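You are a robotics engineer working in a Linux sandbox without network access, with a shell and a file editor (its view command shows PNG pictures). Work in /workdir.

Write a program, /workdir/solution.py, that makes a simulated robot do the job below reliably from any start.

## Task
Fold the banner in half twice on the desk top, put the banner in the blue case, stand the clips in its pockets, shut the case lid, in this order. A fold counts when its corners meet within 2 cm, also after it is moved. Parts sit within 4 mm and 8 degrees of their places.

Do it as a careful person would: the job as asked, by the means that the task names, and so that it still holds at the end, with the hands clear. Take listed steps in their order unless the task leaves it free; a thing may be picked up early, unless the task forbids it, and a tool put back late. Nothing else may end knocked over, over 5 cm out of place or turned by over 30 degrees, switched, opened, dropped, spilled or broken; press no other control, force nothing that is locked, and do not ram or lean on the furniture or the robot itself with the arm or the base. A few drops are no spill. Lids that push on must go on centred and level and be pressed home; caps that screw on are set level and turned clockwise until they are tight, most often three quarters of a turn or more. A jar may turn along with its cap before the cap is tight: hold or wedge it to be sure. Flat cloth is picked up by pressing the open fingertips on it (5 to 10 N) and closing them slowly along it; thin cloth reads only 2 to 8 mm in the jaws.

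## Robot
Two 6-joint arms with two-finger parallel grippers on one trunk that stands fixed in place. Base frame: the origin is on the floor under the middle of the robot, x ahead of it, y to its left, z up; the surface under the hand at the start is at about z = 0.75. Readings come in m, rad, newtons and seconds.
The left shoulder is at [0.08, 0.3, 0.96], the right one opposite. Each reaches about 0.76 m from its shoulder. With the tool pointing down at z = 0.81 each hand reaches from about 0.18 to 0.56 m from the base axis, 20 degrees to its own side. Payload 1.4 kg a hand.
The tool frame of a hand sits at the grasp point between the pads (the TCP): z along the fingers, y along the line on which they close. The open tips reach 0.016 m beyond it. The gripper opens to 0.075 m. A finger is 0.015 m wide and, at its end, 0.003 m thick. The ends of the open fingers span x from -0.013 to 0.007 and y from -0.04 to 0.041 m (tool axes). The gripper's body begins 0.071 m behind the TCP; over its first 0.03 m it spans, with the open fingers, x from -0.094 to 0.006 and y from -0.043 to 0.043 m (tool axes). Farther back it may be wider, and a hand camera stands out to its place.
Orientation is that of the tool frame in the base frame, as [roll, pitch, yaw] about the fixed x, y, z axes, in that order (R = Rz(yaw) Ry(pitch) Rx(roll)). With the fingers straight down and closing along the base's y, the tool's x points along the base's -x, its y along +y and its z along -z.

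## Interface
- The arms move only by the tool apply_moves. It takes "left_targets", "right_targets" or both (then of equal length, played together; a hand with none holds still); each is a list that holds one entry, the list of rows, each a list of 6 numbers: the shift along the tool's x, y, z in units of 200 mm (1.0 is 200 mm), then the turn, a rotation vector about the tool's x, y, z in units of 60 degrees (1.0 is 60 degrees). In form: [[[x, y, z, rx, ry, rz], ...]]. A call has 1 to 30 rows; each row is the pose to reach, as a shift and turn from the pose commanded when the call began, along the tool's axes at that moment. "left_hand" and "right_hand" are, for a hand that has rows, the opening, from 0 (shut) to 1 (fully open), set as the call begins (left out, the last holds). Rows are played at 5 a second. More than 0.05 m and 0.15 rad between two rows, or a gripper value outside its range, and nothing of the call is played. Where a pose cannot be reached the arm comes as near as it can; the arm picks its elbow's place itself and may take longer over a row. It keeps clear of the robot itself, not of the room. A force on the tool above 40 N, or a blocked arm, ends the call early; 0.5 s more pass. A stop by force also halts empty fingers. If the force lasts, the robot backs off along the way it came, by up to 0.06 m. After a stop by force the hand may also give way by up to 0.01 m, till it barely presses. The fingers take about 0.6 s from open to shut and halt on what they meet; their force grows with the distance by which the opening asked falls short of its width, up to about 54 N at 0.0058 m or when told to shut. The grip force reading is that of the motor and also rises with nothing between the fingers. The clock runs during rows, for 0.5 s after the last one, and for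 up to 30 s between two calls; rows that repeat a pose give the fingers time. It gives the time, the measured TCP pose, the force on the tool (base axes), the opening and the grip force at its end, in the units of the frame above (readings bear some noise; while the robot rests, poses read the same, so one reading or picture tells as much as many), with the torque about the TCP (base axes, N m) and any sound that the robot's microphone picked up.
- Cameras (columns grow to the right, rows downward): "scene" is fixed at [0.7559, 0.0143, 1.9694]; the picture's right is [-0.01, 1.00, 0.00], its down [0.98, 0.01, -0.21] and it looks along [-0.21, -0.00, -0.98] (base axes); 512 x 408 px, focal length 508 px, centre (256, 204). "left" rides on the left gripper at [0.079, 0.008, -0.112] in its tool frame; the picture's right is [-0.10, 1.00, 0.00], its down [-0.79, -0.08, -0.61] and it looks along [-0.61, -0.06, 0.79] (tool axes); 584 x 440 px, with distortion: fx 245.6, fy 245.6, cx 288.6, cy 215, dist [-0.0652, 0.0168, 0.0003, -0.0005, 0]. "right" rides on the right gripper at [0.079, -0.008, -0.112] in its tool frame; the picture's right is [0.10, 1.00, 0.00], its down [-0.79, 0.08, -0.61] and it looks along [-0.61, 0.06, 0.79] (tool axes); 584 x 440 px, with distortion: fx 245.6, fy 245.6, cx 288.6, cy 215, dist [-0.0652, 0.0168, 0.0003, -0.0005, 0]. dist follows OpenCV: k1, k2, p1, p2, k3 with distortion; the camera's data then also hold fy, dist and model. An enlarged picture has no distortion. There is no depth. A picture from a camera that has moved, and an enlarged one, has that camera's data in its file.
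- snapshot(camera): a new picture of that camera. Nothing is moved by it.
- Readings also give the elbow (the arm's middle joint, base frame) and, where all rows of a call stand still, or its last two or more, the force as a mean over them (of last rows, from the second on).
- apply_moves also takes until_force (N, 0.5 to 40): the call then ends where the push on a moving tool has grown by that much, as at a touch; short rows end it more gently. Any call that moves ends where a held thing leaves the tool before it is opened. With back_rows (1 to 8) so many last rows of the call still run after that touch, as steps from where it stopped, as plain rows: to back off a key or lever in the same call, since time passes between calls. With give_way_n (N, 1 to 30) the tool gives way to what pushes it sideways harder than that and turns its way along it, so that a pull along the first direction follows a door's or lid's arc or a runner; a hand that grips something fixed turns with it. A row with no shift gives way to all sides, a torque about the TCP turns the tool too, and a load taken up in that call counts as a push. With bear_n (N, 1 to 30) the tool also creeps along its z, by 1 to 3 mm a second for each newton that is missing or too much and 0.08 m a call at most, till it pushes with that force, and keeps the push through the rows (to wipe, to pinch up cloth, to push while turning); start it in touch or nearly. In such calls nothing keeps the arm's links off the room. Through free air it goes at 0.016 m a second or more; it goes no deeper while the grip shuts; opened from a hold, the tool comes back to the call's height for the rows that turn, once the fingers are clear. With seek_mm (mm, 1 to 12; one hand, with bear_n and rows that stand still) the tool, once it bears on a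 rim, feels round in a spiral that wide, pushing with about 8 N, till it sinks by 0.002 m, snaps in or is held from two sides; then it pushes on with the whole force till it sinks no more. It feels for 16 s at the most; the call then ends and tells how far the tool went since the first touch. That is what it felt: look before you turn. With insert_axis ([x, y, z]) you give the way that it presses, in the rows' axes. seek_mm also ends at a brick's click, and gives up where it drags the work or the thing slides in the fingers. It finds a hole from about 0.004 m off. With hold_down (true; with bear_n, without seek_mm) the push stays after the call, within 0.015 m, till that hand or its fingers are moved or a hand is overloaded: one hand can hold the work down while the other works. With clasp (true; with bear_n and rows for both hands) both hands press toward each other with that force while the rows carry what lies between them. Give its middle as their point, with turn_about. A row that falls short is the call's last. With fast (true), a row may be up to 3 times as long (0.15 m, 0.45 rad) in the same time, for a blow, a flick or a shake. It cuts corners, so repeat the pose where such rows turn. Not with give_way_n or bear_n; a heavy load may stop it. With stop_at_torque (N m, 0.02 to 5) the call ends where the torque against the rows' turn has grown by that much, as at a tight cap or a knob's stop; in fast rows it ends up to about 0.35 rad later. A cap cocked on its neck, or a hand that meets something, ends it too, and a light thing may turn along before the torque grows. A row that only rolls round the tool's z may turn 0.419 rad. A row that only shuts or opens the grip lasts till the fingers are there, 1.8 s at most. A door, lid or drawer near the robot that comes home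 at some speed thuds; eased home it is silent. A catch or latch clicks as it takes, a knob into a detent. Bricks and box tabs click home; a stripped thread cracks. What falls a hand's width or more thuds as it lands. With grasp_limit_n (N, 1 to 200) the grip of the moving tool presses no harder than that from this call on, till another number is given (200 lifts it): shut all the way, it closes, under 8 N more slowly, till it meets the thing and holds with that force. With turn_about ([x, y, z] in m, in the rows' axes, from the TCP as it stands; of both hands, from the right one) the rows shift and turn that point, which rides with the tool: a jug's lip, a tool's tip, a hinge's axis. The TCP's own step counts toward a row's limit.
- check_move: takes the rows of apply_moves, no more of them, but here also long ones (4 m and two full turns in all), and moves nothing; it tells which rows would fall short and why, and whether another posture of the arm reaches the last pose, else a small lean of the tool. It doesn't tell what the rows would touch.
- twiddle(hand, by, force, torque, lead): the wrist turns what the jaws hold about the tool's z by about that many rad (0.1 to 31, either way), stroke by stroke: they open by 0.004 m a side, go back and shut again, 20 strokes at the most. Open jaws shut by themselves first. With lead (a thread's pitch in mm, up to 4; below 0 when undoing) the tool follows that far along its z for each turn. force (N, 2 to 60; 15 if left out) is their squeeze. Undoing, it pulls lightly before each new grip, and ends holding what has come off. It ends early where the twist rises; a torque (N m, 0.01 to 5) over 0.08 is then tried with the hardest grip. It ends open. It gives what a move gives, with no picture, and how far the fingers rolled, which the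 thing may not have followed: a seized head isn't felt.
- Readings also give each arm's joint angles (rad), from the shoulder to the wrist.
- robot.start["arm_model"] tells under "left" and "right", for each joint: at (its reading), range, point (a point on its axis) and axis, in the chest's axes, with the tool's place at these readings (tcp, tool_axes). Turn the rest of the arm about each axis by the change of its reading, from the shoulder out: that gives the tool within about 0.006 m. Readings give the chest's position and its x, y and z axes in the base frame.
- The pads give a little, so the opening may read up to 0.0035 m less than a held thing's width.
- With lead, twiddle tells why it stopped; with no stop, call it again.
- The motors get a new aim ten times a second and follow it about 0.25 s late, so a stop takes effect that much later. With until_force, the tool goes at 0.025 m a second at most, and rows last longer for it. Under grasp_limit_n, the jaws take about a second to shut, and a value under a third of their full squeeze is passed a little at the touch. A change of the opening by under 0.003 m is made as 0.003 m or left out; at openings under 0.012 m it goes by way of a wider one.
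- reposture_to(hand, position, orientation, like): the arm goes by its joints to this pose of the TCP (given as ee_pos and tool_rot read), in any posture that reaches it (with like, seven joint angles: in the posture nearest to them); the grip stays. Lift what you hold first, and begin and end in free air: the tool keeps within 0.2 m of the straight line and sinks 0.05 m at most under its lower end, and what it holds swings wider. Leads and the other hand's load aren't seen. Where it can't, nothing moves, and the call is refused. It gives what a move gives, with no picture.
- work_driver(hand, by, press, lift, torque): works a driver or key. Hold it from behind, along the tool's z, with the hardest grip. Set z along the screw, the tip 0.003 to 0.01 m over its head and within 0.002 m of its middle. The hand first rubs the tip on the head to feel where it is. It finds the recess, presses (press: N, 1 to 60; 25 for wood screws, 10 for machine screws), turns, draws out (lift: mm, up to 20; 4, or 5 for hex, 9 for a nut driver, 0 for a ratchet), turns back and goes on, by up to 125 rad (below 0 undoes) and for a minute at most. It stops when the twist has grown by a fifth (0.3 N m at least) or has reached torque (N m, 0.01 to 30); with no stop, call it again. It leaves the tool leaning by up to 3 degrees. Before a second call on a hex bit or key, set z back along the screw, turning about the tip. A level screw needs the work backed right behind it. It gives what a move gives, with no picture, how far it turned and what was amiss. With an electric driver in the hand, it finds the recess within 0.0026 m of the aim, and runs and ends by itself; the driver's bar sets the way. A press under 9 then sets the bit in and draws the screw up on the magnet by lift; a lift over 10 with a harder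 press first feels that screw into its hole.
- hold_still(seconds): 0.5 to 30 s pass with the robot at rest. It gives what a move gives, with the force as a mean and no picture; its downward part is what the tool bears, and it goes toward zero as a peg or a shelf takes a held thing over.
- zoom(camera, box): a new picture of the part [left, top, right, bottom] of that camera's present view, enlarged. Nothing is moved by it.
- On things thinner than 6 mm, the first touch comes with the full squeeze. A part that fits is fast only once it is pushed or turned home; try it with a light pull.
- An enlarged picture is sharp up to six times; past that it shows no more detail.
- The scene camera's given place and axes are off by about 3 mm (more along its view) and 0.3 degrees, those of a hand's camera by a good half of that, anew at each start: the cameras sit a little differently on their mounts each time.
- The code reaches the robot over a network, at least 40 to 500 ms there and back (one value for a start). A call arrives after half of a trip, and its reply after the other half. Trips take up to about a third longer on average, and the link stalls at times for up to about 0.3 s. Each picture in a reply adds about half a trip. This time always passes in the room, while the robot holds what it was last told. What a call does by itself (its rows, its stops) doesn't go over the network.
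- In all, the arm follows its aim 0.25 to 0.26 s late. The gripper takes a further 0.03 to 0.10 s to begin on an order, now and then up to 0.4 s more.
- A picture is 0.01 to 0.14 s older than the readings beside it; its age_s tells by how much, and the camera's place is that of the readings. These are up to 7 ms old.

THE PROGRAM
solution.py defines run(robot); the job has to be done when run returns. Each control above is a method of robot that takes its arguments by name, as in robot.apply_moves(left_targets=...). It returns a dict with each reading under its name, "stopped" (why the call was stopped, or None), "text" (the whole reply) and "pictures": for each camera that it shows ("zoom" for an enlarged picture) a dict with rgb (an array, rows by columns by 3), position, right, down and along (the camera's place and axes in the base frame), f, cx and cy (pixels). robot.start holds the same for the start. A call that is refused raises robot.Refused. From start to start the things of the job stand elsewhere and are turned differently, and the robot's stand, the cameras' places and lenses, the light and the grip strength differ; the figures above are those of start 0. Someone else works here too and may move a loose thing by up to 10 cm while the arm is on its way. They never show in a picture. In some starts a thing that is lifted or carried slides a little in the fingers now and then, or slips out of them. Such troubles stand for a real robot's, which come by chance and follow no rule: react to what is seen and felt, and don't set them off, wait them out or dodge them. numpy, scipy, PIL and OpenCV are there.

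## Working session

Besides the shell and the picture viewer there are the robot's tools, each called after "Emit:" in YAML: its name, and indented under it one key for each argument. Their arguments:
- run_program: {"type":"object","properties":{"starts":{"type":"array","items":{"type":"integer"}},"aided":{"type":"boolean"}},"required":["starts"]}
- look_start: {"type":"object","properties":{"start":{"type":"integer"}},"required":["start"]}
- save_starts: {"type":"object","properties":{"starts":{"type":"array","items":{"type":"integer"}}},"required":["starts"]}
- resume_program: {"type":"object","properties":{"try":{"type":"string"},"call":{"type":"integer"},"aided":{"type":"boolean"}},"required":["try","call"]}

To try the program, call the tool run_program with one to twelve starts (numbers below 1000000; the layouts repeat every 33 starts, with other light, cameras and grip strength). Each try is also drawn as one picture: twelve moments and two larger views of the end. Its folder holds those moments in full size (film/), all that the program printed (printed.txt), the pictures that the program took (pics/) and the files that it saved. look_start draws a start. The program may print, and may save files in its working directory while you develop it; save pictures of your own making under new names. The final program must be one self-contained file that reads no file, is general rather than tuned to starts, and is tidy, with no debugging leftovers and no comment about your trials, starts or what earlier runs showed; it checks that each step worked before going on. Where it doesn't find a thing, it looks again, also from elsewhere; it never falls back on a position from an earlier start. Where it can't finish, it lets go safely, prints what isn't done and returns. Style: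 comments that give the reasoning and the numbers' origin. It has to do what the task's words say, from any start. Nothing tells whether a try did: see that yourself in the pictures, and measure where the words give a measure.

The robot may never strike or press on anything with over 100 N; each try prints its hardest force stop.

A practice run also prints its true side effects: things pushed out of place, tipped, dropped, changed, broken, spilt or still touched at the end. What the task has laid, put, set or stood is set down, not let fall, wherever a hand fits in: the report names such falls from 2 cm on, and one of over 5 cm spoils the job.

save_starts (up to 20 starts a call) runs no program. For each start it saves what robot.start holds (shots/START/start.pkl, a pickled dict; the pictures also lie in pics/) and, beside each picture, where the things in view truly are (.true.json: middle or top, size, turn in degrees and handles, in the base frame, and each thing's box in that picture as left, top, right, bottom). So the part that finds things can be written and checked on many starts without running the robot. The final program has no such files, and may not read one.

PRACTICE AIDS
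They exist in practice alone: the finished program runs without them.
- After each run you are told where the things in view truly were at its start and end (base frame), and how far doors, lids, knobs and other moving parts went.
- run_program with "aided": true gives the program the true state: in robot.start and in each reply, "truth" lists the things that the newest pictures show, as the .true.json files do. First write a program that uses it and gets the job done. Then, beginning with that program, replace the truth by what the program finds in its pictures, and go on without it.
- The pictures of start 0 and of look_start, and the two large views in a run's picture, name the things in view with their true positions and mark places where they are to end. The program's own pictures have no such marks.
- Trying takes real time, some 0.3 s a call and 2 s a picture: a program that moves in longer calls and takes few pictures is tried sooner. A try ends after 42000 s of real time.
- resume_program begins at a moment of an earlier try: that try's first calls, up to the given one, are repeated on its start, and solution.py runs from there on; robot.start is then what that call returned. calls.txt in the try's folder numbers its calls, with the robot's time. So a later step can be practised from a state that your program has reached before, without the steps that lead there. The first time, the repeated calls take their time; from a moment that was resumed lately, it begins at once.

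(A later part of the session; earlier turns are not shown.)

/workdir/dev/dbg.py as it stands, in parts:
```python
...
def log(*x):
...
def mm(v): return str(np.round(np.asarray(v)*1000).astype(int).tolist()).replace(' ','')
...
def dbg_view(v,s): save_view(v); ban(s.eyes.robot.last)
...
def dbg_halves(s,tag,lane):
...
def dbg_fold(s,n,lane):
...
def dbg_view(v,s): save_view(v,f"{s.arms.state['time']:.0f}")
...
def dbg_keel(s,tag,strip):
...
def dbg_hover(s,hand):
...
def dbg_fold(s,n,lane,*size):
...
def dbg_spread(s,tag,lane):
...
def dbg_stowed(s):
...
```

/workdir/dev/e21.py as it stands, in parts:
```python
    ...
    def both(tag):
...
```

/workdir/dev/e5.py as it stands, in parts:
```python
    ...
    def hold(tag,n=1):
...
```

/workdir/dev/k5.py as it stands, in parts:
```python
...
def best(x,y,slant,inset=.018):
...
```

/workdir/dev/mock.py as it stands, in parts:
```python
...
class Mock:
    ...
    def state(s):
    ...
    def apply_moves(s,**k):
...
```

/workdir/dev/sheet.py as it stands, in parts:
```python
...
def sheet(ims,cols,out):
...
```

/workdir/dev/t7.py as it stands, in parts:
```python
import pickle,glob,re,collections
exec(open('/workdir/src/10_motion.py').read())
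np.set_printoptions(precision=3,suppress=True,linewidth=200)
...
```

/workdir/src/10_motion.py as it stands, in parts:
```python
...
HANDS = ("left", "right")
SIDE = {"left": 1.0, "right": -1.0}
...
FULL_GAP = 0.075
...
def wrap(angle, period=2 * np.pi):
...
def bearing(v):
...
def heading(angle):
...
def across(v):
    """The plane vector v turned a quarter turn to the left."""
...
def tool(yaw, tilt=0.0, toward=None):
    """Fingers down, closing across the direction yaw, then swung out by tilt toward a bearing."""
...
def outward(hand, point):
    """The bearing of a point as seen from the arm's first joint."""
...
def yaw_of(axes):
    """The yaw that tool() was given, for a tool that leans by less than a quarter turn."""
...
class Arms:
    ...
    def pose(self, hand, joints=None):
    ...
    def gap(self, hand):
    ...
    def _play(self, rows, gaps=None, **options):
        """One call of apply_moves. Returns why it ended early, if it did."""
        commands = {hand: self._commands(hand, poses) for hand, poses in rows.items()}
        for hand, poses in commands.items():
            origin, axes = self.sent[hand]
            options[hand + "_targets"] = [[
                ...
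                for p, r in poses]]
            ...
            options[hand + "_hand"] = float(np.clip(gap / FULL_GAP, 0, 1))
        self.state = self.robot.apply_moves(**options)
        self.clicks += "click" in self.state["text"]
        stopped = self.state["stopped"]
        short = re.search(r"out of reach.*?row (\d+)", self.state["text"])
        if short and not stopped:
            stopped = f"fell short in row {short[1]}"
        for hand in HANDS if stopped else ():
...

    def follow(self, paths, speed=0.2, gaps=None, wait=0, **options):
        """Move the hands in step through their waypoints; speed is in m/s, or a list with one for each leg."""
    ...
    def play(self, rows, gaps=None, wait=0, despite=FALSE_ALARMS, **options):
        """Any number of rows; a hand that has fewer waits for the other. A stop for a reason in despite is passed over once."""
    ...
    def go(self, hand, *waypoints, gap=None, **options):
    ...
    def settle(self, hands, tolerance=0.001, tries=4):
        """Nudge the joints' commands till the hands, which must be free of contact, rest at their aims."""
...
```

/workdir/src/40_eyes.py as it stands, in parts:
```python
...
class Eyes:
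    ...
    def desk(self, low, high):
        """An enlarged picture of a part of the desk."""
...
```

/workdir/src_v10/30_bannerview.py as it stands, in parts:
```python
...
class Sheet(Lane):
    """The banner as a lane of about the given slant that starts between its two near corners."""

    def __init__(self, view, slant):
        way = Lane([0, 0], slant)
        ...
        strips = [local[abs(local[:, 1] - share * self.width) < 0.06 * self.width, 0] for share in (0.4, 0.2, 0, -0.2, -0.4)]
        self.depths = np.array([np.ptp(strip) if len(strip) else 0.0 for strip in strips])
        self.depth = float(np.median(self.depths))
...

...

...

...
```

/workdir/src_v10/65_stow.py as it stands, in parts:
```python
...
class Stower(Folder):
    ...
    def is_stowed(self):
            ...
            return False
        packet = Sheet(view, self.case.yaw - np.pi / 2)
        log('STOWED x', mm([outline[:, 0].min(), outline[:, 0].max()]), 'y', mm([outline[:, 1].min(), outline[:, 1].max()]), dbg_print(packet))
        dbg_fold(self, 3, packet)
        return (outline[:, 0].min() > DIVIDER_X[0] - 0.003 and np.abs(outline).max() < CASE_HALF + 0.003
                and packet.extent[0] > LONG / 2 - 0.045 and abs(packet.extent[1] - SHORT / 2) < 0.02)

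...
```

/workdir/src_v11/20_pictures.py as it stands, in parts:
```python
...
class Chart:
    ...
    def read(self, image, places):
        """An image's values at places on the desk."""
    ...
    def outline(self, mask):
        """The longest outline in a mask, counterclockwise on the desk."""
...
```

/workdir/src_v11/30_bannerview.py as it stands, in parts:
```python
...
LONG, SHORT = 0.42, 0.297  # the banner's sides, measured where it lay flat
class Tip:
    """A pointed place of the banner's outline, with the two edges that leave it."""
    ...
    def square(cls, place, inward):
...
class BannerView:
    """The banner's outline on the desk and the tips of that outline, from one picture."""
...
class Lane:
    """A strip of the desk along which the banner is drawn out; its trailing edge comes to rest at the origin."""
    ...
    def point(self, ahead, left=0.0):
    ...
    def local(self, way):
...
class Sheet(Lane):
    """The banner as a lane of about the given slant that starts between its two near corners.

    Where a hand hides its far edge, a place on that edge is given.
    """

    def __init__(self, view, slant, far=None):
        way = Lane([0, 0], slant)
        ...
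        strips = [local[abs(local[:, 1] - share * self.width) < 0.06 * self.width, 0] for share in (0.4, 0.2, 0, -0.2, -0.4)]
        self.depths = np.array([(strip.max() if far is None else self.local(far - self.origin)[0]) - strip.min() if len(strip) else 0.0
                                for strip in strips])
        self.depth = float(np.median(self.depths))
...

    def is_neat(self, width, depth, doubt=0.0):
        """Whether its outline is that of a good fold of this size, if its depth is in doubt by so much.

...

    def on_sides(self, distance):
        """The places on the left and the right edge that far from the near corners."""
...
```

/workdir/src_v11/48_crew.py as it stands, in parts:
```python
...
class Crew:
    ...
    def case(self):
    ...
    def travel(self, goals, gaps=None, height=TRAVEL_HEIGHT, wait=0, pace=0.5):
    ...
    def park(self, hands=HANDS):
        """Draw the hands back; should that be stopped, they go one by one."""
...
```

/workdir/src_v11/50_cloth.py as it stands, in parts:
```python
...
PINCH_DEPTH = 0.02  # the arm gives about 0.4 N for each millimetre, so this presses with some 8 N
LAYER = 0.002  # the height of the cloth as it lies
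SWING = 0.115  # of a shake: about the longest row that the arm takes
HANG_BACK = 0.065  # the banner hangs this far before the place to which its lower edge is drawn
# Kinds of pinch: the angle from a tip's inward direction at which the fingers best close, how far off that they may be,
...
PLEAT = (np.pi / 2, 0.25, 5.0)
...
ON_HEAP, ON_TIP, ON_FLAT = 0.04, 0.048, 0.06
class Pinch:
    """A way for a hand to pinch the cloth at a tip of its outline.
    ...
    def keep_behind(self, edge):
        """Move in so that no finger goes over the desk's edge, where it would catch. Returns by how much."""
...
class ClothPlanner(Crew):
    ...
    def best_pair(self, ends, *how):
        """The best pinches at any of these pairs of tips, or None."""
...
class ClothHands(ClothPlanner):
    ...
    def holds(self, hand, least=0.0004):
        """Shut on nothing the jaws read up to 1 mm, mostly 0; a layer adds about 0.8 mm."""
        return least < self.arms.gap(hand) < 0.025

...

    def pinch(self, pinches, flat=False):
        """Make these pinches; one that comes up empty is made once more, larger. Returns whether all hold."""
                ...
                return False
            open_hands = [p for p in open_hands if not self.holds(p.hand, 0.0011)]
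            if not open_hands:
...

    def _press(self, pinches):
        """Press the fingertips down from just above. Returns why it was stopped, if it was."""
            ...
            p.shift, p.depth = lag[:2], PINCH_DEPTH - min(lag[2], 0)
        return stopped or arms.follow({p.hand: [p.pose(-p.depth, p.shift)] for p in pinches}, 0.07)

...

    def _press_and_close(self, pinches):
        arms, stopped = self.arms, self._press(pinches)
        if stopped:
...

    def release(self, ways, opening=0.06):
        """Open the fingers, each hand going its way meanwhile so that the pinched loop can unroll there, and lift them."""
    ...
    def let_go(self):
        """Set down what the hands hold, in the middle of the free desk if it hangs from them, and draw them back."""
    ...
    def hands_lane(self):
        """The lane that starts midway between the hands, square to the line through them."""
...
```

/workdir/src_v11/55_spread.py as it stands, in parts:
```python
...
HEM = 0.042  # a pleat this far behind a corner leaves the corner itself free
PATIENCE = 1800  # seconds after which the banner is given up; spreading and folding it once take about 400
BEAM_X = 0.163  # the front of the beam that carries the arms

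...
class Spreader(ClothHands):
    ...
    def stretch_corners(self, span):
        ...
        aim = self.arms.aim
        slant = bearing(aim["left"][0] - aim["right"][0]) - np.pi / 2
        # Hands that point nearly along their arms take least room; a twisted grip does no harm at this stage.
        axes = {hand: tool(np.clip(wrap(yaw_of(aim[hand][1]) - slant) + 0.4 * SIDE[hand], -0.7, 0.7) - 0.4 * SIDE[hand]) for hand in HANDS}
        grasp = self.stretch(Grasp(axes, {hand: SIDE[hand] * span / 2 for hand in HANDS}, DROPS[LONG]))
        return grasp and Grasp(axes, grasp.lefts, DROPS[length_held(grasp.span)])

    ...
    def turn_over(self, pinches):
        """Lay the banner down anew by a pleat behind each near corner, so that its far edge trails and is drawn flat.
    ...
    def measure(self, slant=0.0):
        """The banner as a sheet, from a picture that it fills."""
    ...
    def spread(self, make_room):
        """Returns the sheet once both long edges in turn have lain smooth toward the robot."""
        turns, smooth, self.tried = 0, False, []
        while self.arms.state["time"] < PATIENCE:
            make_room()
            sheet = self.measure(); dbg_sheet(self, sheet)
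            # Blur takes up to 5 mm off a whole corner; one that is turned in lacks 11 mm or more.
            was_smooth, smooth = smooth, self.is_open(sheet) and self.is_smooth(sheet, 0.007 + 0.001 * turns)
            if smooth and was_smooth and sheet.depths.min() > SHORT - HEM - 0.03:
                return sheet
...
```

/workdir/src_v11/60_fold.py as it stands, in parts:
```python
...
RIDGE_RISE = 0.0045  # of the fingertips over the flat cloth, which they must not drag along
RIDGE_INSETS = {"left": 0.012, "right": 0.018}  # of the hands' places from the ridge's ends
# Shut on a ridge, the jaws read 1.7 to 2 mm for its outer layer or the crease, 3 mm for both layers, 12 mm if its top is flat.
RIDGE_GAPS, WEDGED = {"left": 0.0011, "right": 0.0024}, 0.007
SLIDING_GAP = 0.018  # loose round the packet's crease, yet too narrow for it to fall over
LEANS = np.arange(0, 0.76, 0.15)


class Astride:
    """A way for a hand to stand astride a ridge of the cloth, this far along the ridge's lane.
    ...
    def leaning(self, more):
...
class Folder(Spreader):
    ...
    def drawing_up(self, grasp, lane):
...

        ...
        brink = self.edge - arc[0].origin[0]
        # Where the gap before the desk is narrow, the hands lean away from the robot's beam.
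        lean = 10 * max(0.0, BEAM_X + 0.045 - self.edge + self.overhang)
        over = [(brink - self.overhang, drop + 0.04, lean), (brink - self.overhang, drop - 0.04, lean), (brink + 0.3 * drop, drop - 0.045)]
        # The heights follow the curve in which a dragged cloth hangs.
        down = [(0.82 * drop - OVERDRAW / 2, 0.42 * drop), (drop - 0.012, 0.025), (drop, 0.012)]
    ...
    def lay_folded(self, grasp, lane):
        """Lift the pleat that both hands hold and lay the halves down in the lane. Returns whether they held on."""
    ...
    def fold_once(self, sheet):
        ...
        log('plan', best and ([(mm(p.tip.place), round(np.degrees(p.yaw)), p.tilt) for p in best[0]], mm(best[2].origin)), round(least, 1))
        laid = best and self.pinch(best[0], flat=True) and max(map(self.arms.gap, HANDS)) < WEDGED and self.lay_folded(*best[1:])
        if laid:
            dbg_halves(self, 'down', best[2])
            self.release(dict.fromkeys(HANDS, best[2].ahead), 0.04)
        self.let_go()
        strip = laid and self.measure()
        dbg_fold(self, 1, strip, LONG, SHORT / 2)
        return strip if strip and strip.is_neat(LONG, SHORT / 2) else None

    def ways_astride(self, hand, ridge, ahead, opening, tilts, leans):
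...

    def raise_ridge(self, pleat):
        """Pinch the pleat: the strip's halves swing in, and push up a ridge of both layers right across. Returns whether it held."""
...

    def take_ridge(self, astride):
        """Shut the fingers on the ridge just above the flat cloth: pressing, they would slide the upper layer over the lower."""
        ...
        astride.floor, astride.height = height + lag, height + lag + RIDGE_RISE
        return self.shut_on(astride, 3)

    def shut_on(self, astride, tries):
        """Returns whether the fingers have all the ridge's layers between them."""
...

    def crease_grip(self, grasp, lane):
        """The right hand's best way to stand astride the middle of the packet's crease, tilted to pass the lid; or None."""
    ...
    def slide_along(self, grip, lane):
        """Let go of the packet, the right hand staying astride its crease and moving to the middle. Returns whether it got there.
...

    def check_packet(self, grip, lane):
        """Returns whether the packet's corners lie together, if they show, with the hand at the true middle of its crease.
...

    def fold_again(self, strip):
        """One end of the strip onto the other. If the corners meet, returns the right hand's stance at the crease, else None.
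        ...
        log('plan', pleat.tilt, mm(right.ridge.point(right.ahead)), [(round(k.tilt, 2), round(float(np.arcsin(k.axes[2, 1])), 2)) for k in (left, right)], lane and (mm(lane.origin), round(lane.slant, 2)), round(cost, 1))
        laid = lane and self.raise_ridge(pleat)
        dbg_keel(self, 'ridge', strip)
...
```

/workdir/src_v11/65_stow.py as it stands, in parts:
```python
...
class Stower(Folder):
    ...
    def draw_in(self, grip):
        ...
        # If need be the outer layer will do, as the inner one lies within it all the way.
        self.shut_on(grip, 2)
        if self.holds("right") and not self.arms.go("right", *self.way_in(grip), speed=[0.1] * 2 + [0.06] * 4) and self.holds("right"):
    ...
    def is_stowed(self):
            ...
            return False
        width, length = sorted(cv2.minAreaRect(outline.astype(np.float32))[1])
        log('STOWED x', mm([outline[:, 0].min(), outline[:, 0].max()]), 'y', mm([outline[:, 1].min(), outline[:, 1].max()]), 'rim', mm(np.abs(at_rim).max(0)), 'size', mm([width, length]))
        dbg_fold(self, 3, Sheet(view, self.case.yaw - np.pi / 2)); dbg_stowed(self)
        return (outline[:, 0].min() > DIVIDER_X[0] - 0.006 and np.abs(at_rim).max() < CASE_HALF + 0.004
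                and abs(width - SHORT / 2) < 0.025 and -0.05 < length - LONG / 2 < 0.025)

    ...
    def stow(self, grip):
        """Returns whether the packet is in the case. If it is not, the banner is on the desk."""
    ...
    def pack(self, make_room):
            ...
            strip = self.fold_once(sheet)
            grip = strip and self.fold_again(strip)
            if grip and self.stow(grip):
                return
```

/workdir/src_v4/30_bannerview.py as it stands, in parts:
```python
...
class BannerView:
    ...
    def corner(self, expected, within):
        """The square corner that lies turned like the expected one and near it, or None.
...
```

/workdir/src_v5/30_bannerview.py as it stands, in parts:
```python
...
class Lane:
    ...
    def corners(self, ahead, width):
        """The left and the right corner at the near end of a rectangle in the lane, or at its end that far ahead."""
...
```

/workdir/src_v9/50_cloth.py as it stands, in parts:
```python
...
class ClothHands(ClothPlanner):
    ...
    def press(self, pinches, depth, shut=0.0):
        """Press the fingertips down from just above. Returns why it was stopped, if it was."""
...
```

```bash
cd /workdir; cp -r src src_v12; python3 - <<'E'
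def edit(p,*pairs):
    s=open(p).read()
    for a,b in pairs:
        assert s.count(a)==1,(p,a,s.count(a))
        s=s.replace(a,b)
    open(p,'w').write(s)
def between(p,a,b,new):
    s=open(p).read(); i=s.index(a); j=s.index(b,i) if b else len(s)
    open(p,'w').write(s[:i]+new+s[j:])

edit('src/10_motion.py',('''        self.state = self.robot.apply_moves(**options)
''','''        try:
            self.state = self.robot.apply_moves(**options)
        except self.robot.Refused as refusal:
            log('REFUSED', refusal)
            return f"refused: {refusal}"
'''))

between('src/50_cloth.py','    def pinch(self, pinches, flat=False):','    def _press(self','''    def hover(self, pinches):
        """Bring the opened fingers over the places of these pinches. Returns whether they got there."""
        return not self.travel({p.hand: p.pose(0.04) for p in pinches}, {p.hand: p.opening for p in pinches}, 0.12, wait=1)

    def pinch(self, pinches, flat=False):
        """Make these pinches; one that comes up empty is made once more, larger. Returns whether all hold."""
        arms = self.arms
        if not self.hover(pinches):
            return False
        stopped = self.press_and_close(pinches)
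        empty = [p for p in pinches if not self.holds(p.hand, 0.0011)]
        for p in () if stopped else empty:
            vars(p).update(vars(Pinch(p.hand, p.tip, p.yaw, p.tilt, min(p.opening + 0.015, FULL_GAP))))
            p.inset = p.inset + (0 if flat else 0.012) * p.tip.inward
            p.keep_behind(self.edge)
        if empty:
            arms.grip({p.hand: p.opening for p in empty})
            arms.follow({p.hand: [p.pose(0.04)] for p in empty}, 0.1, wait=1)
            self.press_and_close(empty)
        return all(self.holds(p.hand, 0.0011) for p in empty)

''')
edit('src/50_cloth.py',
 ('    def _press(self, pinches):','    def press(self, pinches):'),
 ('''        return stopped or arms.follow({p.hand: [p.pose(-p.depth, p.shift)] for p in pinches}, 0.07)''',
  '''        # Any faster, the touch itself can read as 40 N.
        return stopped or arms.follow({p.hand: [p.pose(-p.depth, p.shift)] for p in pinches}, 0.04)'''),
 ('''    def _press_and_close(self, pinches):
        arms, stopped = self.arms, self._press(pinches)''','''    def press_and_close(self, pinches):
        """From just above: press, shut the fingers and lift a little. Returns why it was stopped, if it was."""
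        arms, stopped = self.arms, self.press(pinches)'''))

edit('src/55_spread.py',
 ('''        axes = {hand: tool(np.clip(wrap(yaw_of(aim[hand][1]) - slant) + 0.4 * SIDE[hand], -0.7, 0.7) - 0.4 * SIDE[hand]) for hand in HANDS}
''','''        yaws = {hand: outward(hand, point) + wrap(yaw_of(axes) - outward(hand, point)) for hand, (point, axes) in aim.items()}
        axes = {hand: tool(np.clip(yaws[hand] - slant + 0.4 * SIDE[hand], -0.7, 0.7) - 0.4 * SIDE[hand]) for hand in HANDS}
'''),
 ('''        slant = bearing(aim["left"][0] - aim["right"][0]) - np.pi / 2
''','''        slant = self.hands_lane().slant
'''),
 ('''        """Returns the sheet once both long edges in turn have lain smooth toward the robot."""
        turns, smooth, self.tried = 0, False, []''','''        """Returns the sheet once both long edges in turn have lain smooth toward the robot.

        If it lies open to begin with, it has just been unfolded, and its far edge was smooth before.
        """
        turns, smooth, self.tried = 0, True, []'''),
 ('''            if smooth and was_smooth and sheet.depths.min() > SHORT - HEM - 0.03:''',
  '''            # A deeper hem would reach the middle, where the fingers pinch next.
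            if smooth and was_smooth and sheet.depths.min() > SHORT - HEM - 0.02:'''))

between('src/30_bannerview.py','    def is_neat(self','    def on_sides','''    def is_neat(self, width, depth, most_apart):
        """Whether its outline is that of a fold of this size whose corners lie no farther apart than so.

        A layer that sticks out sideways adds as much to the width, a longer one half as much to the depth.
        A crease that stands up takes some off the depth, and blur takes a millimetre or two off the width.
        """
        apart = np.hypot(max(self.extent[1] - width + 0.001, 0), 2 * max(self.depths.max() - depth - 0.001, 0))
        return (apart < most_apart and max(corner.lack for corner in self.near) < 0.003 + most_apart / 2
                and self.width > width - 0.012 and self.depths.min() > depth - 0.018)

''')
edit('src/30_bannerview.py',
 ('''    """The banner as a lane of about the given slant that starts between its two near corners.

    Where a hand hides its far edge, a place on that edge is given.
    """

    def __init__(self, view, slant, far=None):''','''    """The banner as a lane of about the given slant that starts between its two near corners."""

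    def __init__(self, view, slant):'''),
 ('''        self.depths = np.array([(strip.max() if far is None else self.local(far - self.origin)[0]) - strip.min() if len(strip) else 0.0
                                for strip in strips])''','''        self.depths = np.array([np.ptp(strip) if len(strip) else 0.0 for strip in strips])'''))

edit('src/60_fold.py',
 ('''LEANS = np.arange(0, 0.76, 0.15)
''','''LEANS = np.arange(0, 0.76, 0.15)
# Of the 2 cm by which corners may lie apart, so much may show after the first fold and after both.
STRIP_APART, PACKET_APART = 0.01, 0.014
'''),
 ('''        over = [(brink - self.overhang, drop + 0.04, lean), (brink - self.overhang, drop - 0.04, lean), (brink + 0.3 * drop, drop - 0.045)]
''','''        over = [(brink - self.overhang, drop + 0.04, lean), (brink - self.overhang, max(drop - 0.04, BEAM_HEIGHT if lean else 0), lean),
                (brink - 0.3 * self.overhang, drop - 0.04, lean), (brink + 0.3 * drop, drop - 0.045)]
'''),
 ('''the hands lean away from the robot's beam.''','''the hands lean away from the robot's beam and stay above it.'''),
 ('''        laid = best and self.pinch(best[0], flat=True) and max(map(self.arms.gap, HANDS)) < WEDGED and self.lay_folded(*best[1:])
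        if laid:
            dbg_halves(self, 'down', best[2])
            self.release(dict.fromkeys(HANDS, best[2].ahead), 0.04)
        self.let_go()
        strip = laid and self.measure()
        dbg_fold(self, 1, strip, LONG, SHORT / 2)
        return strip if strip and strip.is_neat(LONG, SHORT / 2) else None
''','''        if best is None:
            return None
        pinches, grasp, lane = best
        laid = self.pinch(pinches, flat=True) and max(map(self.arms.gap, HANDS)) < WEDGED and self.lay_folded(grasp, lane)
        if laid:
            dbg_halves(self, 'down', lane)
            self.release(dict.fromkeys(HANDS, lane.ahead), 0.04)
        self.let_go()
        strip = laid and self.measure()
        dbg_fold(self, 1, strip, LONG, SHORT / 2, STRIP_APART)
        return strip if strip and strip.is_neat(LONG, SHORT / 2, STRIP_APART) else None

    def press_corners(self, strip):
        """A corner that was once pinched stays bent up by a centimetre, and by half that after it has been pressed down."""
        # The fingers keep 23 mm inside a square tip; they are to come down 7 mm inside the corner.
        tips = [Tip.square(corner.place - 0.016 * corner.inward, corner.inward) for corner in strip.near]
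        presses = self.best_pair([tips], 0.006, PLEAT)
        if presses and self.hover(presses):
            self.press(presses)
            dbg_hover(self, 'left'); dbg_hover(self, 'right')
        self.park()
        dbg_keel(self, 'pressed', strip)

    def unfold(self):
        """If the banner lies as a strip, lay it open again: a pinch from above mostly takes the upper layer alone."""
        strip = self.measure()
        if abs(strip.width - LONG) < 0.07 and np.abs(strip.depths - SHORT / 2).max() < 0.04:
            pinches = self.best_pair([strip.on_sides(HEM)], ON_FLAT, PLEAT)
            log('UNFOLD', bool(pinches))
            if pinches:
                self.turn_over(pinches)
'''))
between('src/60_fold.py','    def raise_ridge(self','    def take_ridge','''    def raise_ridge(self, pleat, strip):
        """Pinch the pleat: the strip's halves swing in, and push up a ridge of both layers right across.

        Returns the strip as it is then, or None. The ridge mostly stands even if the pleat slips out of the fingers,
        and a second pinch would raise another beside it.
        """
        for _ in range(2):
            if self.hover([pleat]) and not self.press_and_close([pleat]):
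                self.arms.go("left", pleat.pose(pleat.floor + 0.008, shut=1), speed=0.05)
                self.release({"left": np.zeros(2)}, 0.04)
            self.let_go()
            gathered = self.measure()
            # A ridge takes 9 to 25 mm off the strip's length.
            if gathered.width < strip.width - 0.005:
                return gathered
        return None

''')
between('src/60_fold.py','    def shut_on(self','    def crease_grip','''    def shut_on(self, astride):
        """Returns whether the fingers have all the ridge's layers between them."""
        arms, hand = self.arms, astride.hand
        for _ in range(3):
            arms.go(hand, astride.pose(astride.height), gap=astride.opening, speed=0.05)
            arms.settle([hand], 0.0015, 3)
            dbg_hover(self, hand); log('   risen', mm(astride.height), mm(arms.pose(hand)[0] - arms.aim[hand][0]))
            for shut in np.linspace(0, 1, 1 + int(np.ceil(astride.opening / 0.021)))[1:]:
                arms.play({hand: [astride.pose(astride.height, shut)]}, {hand: (1 - shut) * astride.opening}, wait=int(shut == 1),
                          grasp_limit_n=30, despite=("left the tool",))
                if shut < 1:
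                    arms.settle([hand], 0.0025, 2)
            dbg_hover(self, hand); log('   shut', mm(arms.pose(hand)[0] - arms.aim[hand][0]), arms.gap(hand))
            if RIDGE_GAPS["left"] < arms.gap(hand) < WEDGED:
                # An outer layer that was taken alone has been drawn off the inner one, so there is no use in trying again.
                return hand == "left" or arms.gap(hand) > RIDGE_GAPS["right"] - 0.002 * astride.lean
            dbg_keel(self, 'miss', astride.ridge)
            # Too high, the fingers miss the ridge; too low, they lift its flanks and wedge its top flat.
            astride.height += 0.004 if arms.gap(hand) > WEDGED else -0.003
        return False

''')
edit('src/60_fold.py',('return self.shut_on(astride, 3)','return self.shut_on(astride)'),
 ('''RIDGE_GAPS, WEDGED = {"left": 0.0011, "right": 0.0024}, 0.007''','''BOTH_LAYERS, WEDGED = 0.0024, 0.007'''),
 ('''            if RIDGE_GAPS["left"] < arms.gap(hand) < WEDGED:''','''            if PINCHED < arms.gap(hand) < WEDGED:'''),
 ('''RIDGE_GAPS["right"] - 0.002''','''BOTH_LAYERS - 0.002'''),
 ('''# Shut on a ridge, the jaws read 1.7 to 2 mm for its outer layer or the crease, 3 mm for both layers, 12 mm if its top is flat.''',
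  '''# Shut on a ridge, the jaws read 1.7 to 2 mm for its outer layer or the crease, 3 mm for both layers (2 mm if the hand leans),
# and 12 mm if its top is flat.'''))
between('src/60_fold.py','    def check_packet(self','    def fold_again','''    def lies_square(self, lane):
        """Whether the packet's trailing end, which the hand leaves in view, is little wider than one layer."""
        low, high = lane.origin - 0.17, lane.origin + 0.17
        view = BannerView(self.eyes.desk(low, high), low, high)
        if not view.found:
            return False
        aheads = view.line @ lane.ahead
        end = view.line[aheads < aheads.min() + 0.08]
        width = min(np.ptp(end @ across(heading(lane.slant + off))) for off in np.arange(-0.2, 0.21, 0.02))
        dbg_view(view, self); dbg_spread(self, 'FOLD2 ' + mm(width), lane)
        return width < SHORT / 2 + PACKET_APART

''')
between('src/60_fold.py','        laid = lane and self.raise_ridge(pleat)',None,'''        gathered = lane and self.raise_ridge(pleat, strip)
        if not gathered:
            return None
        dbg_keel(self, 'ridge', strip)
        # Where one half has swung in farther than the other, the ridge's open end has moved aside with the corners.
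        right.ridge = Lane(strip.point(0, strip.local(gathered.origin - strip.origin)[1]), strip.slant)
        # The robot may reckon the left elbow nearer to the right wrist than it is, and hold it back.
        if self.take_ridge(right) and any(map(self.take_ridge, (left, left.leaning(0.2)))) and self.lay_folded(grasp, lane):
            dbg_halves(self, 'down', lane)
            grip = self.crease_grip(grasp, lane)
            grip.height = right.floor + RIDGE_RISE + LAYER / 2
            if self.slide_along(grip, lane) and self.lies_square(lane):
                return grip
        self.let_go()
        return None
''')
s=open('src/50_cloth.py').read().replace('p.hand, 0.0011)','p.hand, PINCHED)').replace('''LAYER = 0.002  # the height of the cloth as it lies
''','''LAYER = 0.002  # the height of the cloth as it lies
PINCHED = 0.0011  # shut on nothing the jaws read up to 1 mm, mostly 0; a layer adds about 0.8 mm
''').replace('''        """Shut on nothing the jaws read up to 1 mm, mostly 0; a layer adds about 0.8 mm."""
''','''        """Whether the jaws are shut on cloth; a pinch may have crept down to its last layer."""
'''); open('src/50_cloth.py','w').write(s)
edit('src/55_spread.py',('''BEAM_X = 0.163  # the front of the beam that carries the arms''',
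 '''BEAM_X, BEAM_HEIGHT = 0.163, 0.125  # the front of the beam that carries the arms, and how far over the desk a hand clears it'''))
edit('src/65_stow.py',('self.shut_on(grip, 2)','self.shut_on(grip)'),
 ('''        width, length = sorted(cv2.minAreaRect(outline.astype(np.float32))[1])
''','''        packet = Sheet(view, self.case.yaw - np.pi / 2)
        # When there is no time for another attempt, a doubtful fold is better than none.
        most_apart = PACKET_APART if self.arms.state["time"] < PATIENCE - 200 else 2 * PACKET_APART
'''),
 (", 'size', mm([width, length]))",")"),
 ("dbg_fold(self, 3, Sheet(view, self.case.yaw - np.pi / 2)); dbg_stowed(self)","dbg_fold(self, 3, packet, SHORT / 2, LONG / 2, most_apart); dbg_stowed(self)"),
 ("and abs(width - SHORT / 2) < 0.025 and -0.05 < length - LONG / 2 < 0.025)","and packet.is_neat(SHORT / 2, LONG / 2, most_apart))"),
 ('''            grip = strip and self.fold_again(strip)
            if grip and self.stow(grip):
                return
''','''            if strip:
                self.press_corners(strip)
                grip = self.fold_again(strip)
                if grip and self.stow(grip):
                    return
            self.unfold()
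'''))
E
git diff --no-index --stat src_v12 src | tail -1; dev/b.sh e26; sed -n 1,200p dev/mock.py
```

```text
built
"""kinematic mock: python3 dev/mock.py START  (runs solution.py)"""
import sys,os,pickle,json,time
os.environ["OMP_NUM_THREADS"]=os.environ["OPENBLAS_NUM_THREADS"]="1"
os.makedirs('/tmp/mock',exist_ok=True)
exec(open('/workdir/solution.py').read())
np.set_printoptions(precision=3,suppress=True,linewidth=200)
class Mock:
    class Refused(Exception): pass
    def __init__(s,n,clipsonly=False):
        s.start=pickle.load(open(f'/workdir/shots/{n}/start.pkl','rb'))
        T=json.load(open(f'/workdir/shots/{n}/pics/000_scene.true.json'))['things']; s.start['truth']=T
        l=[x for x in T if x['name']=='case lid'][0]; s.case=Case(l['pivot'][0]-.131,l['pivot'][1],0)
        s.clips=[[np.array([*x['centre'][:2],.75]),yawed(np.radians(x['yaw']))] for x in T if 'clip' in x['name']]
        s.cmd={h:(np.array(s.start[h+'_ee_pos']),Rotation.from_euler('xyz',s.start[h+'_tool_rot']).as_matrix()) for h in HANDS}
        s.q={h:joints_for(h,*s.cmd[h])[0] for h in HANDS}; s.gap={h:.075 for h in HANDS}; s.held={}; s.t=0
        s.cam={}
        for h in HANDS:
            p=s.start['pictures'][h]; o,R=s.cmd[h]; s.cam[h]=(R.T@(np.array(p['position'])-o),[R.T@np.array(p[k]) for k in('right','down','along')])
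        s.o=s.case.place+[-.175,0]; s.stage=0; s.minclear=1
        s.polys=[[(.12,.47),(.18,.48),(.25,.53),(.33,.5),(.33,.38),(.2,.4),(.17,.45)],[(.12,.24),(.17,.3),(.15,.5),(.07,.5),(.06,.32)],
                 [(.26,.2),(.26,.68),(.03,.53),(.08,.44),(.03,.36)],[(.04,.19),(.3,.22),(.3,.56),(.04,.59)],[(.04,.19),(.34,.19),(.34,.59),(.04,.59)],[(.04,.19),(.19,.19),(.19,.59),(.04,.59)],[(.04,.19),(.19,.19),(.19,.39),(.04,.39)],[(.13,-.1),(.28,-.1),(.28,.1),(.13,.1)]]
    def lp(s,P): return np.array([s.lane.point(*p) for p in P])
    def stripes(s):
        return []
    def poly(s):
        if s.stage==0: return np.array(s.polys[0])+s.o
        if s.stage==1: return pose_for(s.holder,s.q[s.holder])[0][:2]+SIDE[s.holder]*np.array([(0,-.36),(.06,-.26),(.04,-.12),(-.04,-.12),(-.06,-.26)])
        if s.stage==2: return s.lp([(.24,-.25),(.24,.25),(0,.085),(.06,0),(0,-.085)])
        if s.stage==3: return s.lp([(0,-.209),(.255,-.209),(.255,.209),(0,.209)])
        if s.stage==4: return s.lp([(0,-.21),(.147,-.21),(.147,.21),(0,.21)])
        if s.stage==5: return s.lp([(0,-.074),(.205,-.074),(.205,.074),(0,.074)])
        return np.array([(.131,-.1),(.281,-.1),(.281,.1),(.131,.1)])+s.o
    def state(s):
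        r=dict(time=round(s.t,1),stopped=None,text='',pictures={})
        for h in HANDS:
            p,R=pose_for(h,s.q[h]); r.update({h+'_ee_pos':p.tolist(),h+'_tool_rot':Rotation.from_matrix(R).as_euler('xyz').tolist(),h+'_finger_gap':s.gap[h],h+'_force':[0,0,0],h+'_joint angles':[0]*7,h+'_elbow':arm_spheres(h,(p,R))[0][0].tolist()})
        return r
    def reposture_to(s,hand,position,orientation,like=None):
        s.cmd[hand]=(np.array(position),Rotation.from_euler('xyz',orientation).as_matrix()); s.q[hand]=joints_for(hand,*s.cmd[hand])[0]; s.t+=1; return s.state()
    def hold_still(s,seconds): s.t+=seconds; return s.state()
    def apply_moves(s,**k):
        n=0; track={}
        for h in HANDS:
            p,R=pose_for(h,s.q[h])
            if h+'_hand' in k and k[h+'_hand']*.075>0.001 and h not in s.held: s.gap[h]=k[h+'_hand']*.075
            if h+'_hand' in k:
                assert h+'_targets' in k
                g=k[h+'_hand']*.075
                if g==0 and s.gap[h]>0.001 and h not in s.held:
                    near=[c for c in s.clips if norm(c[0]+[0,0,.025]-p)<.03]
                    if near: c=near[0]; s.held[h]=(c,R.T@(c[0]-p),R.T@c[1]); s.gap[h]=.024
                    elif p[2]<.79: s.held[h]='cloth'; s.gap[h]=.003; s.stage+= s.stage in(0,5)
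                    elif norm(p-s.case.on_lid(.27))<.02: s.held[h]='lid'; s.gap[h]=.06
                    else: s.gap[h]=0
                elif g>0:
                    s.held.pop(h,None)
                    s.gap[h]=g
            if h+'_targets' in k:
                rows=np.array(k[h+'_targets'][0]); assert 1<=len(rows)<=30 and n in(0,len(rows)); n=len(rows); o,A=s.cmd[h]; last=(o,A)
                for r in rows:
                    pose=(o+A@r[:3]*.2,A@turn(r[3:]*np.pi/3))
                    if stride(last,pose)>(.15 if k.get('fast') else .05): raise s.Refused('row too long')
                    last=pose; q=joints_for(h,*pose)[0]; s.q[h]=np.clip(s.q[h],q-JOINT_DRAG/.8,q+JOINT_DRAG/.8); now=pose_for(h,s.q[h])
                    if s.held.get(h)=='lid': v=s.case.local(now[0])-HINGE; s.case.lid=np.arctan2(v[2],-v[0]); s.case.lid*=s.case.lid>.15
                    c=s.case.clearance(h,now,False)
                    if c<0.01 and s.held.get(h)!='lid' and s.case.lid>1: log('MOCK near lid',h,round(c,3),now[0].round(3))
                    low=arm_spheres(h,now); z=(low[0][:,2]-low[1])[[5,6,7,8,9,14,15]].min()
                    if z<.75: log('MOCK low',h,round(z,3))
                    bb=np.linalg.norm(np.maximum(np.abs(low[0]-[0,0,.45])-[.163,.44,.4],0),axis=1)-low[1]
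                    if bb.min()<0.005: log('MOCK beam',h,round(bb.min(),3),bb.argmin())
                    track.setdefault(h,[]).append(now)
                s.cmd[h]=last
                if isinstance(s.held.get(h),tuple): c,dp,dR=s.held[h]; p,R=pose_for(h,s.q[h]); c[0],c[1]=p+R@dp,R@dR; c[0][2]=max(c[0][2],.754 if norm(p[:2]-s.case.place)<.16 else .75)
        D=[between_arms({h:track[h][i] if h in track else pose_for(h,s.q[h]) for h in HANDS}) for i in range(n)]
        if min(D)<0.005: log('MOCK arms near',round(min(D),3),np.argmin(D),n)
        s.t+=.2*n+.7; return s.state()
    def render(s,pic,shape):
        pic=dict(pic,rgb=np.zeros(shape+(3,),np.uint8)); c=Camera(pic)
        px=np.stack(np.meshgrid(np.arange(shape[1]),np.arange(shape[0])),-1).reshape(-1,2); rays=c.rays(px)
        rgb=np.tile([150.,135,110],(len(px),1)); depth=np.full(len(px),np.inf)
        cs=s.case.solid()
        if s.stage>=6: k=np.flatnonzero((cs.paints==1)&(abs(cs.halves[:,1]-POCKET_HALF[1])<1e-4)); cs.middles[k,2]-=.0075
        parts=[(cs,[(150,150,160),(50,95,190)])]+[(CLIP.placed(*k),[0,(210,110,45)]) for k in s.clips]
        parts.append((Solid.of([([-.28,-.025,-.002],[-.258,.025,.002],1)],.01).placed(s.case.point(HINGE),turn([0,s.case.lid,0])),[0,(210,110,45)]))
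        for so,col in parts:
            P=c.pixels(so.edges()[0]); m=((px>P.min(0)-9)&(px<P.max(0)+9)).all(1); i=np.flatnonzero(m)
            if len(i)==0: continue
            pa,d=so.trace(c.position,rays[i]); hit=d<depth[i]
            for v in (0,1): rgb[i[hit&(pa==v)]]=col[v]
            depth[i[hit]]=d[hit]
        m=np.zeros(shape,np.uint8); P=s.poly(); P=np.vstack([np.linspace(a,b,9) for a,b in zip(P,np.roll(P,-1,0))]); cv2.fillPoly(m,[(c.pixels([at(p,.003) for p in P])*8).round().astype(np.int32)],1,shift=3)
        rgb[(m.ravel()>0)&((depth==np.inf)|(s.stage>=6))]=(85,50,140)
        for P in s.stripes():
            m=np.zeros(shape,np.uint8); P=s.lp(P); P=np.vstack([np.linspace(a,b,9) for a,b in zip(P,np.roll(P,-1,0))]); cv2.fillPoly(m,[(c.pixels([at(p,.003) for p in P])*8).round().astype(np.int32)],1,shift=3)
            rgb[(m.ravel()>0)&(depth==np.inf)]=(170,160,190)
        pic['rgb']=cv2.GaussianBlur(rgb.reshape(shape+(3,)),(0,0),.7).astype(np.uint8); return pic
    def reply(s,k,pic):
        s.t+=.2; P=s.poly()
        return dict(time=round(s.t,1),pictures={k:pic},stopped=None,text='',truth=[dict(name='banner',own_corners=[at(p,0.004).round(3).tolist() for p in (P[[0,0,3,3]] if s.stage==4 else P[[0]*4] if s.stage>=5 else P[[0,2,7,9]] if len(P)==10 else P[:4])],lies_open=0,top_z=0)]+[dict(name='clip',centre=c[0].round(4).tolist(),yaw=round(np.degrees(bearing(c[1][:,0]))),tilt=0) for c in s.clips])
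    def snapshot(s,camera):
        pic=dict(s.start['pictures'][camera])
        if camera!='scene':
            p,R=pose_for(camera,s.q[camera]); o,ax=s.cam[camera]; pic.update(position=p+R@o,right=R@ax[0],down=R@ax[1],along=R@ax[2])
        return s.reply(camera,s.render(pic,pic['rgb'].shape[:2]))
    def zoom(s,camera,box):
        p=dict(s.start['pictures']['scene']); k=min(512/(box[2]-box[0]),408/(box[3]-box[1]))
        p['f']*=k; p['cx']=(p['cx']-box[0])*k; p['cy']=(p['cy']-box[1])*k
        if 'fy' in p: p['fy']*=k
        return s.reply('zoom',s.render(p,(int(k*(box[3]-box[1])),int(k*(box[2]-box[0])))))
_sp=ClothHands.span; ClothHands.span=lambda s:min(_sp(s),(0.39 if M.tails<2 else 0.475) if M.stage<2 else 0.38)
_ly=Spreader.lay; _tt=Spreader.take_tail; _bl=Folder.best_lane; _rl=Folder.release
def ly(s,grasp,k):
    r=_ly(s,grasp,k)
    if r: M.lane=r; M.stage=min(M.stage+1,3); log('MOCK stage',M.stage,'lane',mm(M.lane.origin-M.o),round(M.lane.slant,2))
    return r
def tt(s,h): M.holder=h; M.tails+=1; return _tt(s,h)
def bl(s,*k): r=_bl(s,*k); M.next=r[0] or M.next; return r
def rl(s,ways,opening=0.06):
    _rl(s,ways,opening)
    if opening==0.04 and M.folding and (len(ways)==2 or M.stage==4 and 'right' in M.held): M.lane=M.next; M.stage+=1
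Spreader.lay=ly; Spreader.take_tail=tt; Folder.best_lane=bl; Folder.release=rl; _fo=Folder.fold_once; Folder.fold_once=lambda s,k:setattr(M,'folding',1) or _fo(s,k); Mock.tails=Mock.passes=Mock.folding=0; Mock.holder='left'
n=int(sys.argv[1]); os.makedirs(f'/tmp/mock/{n}',exist_ok=True); os.chdir(f'/tmp/mock/{n}'); os.system('rm -f log.txt view*')
M=Mock(n); M.lane=Lane(M.o+[.04,.44],0.0); M.stage=int(sys.argv[2]) if len(sys.argv)>2 else 0
cv2.setNumThreads(1)
if os.environ.get('CLOTH'): M.clips=[]; ClipHands.stand_clips=ClipHands.clear_lane=LidHand.shut_lid=lambda s:None
run(M); sys.stdout.write(open('log.txt').read() if os.path.exists('log.txt') else '')bash: git: command not found
```

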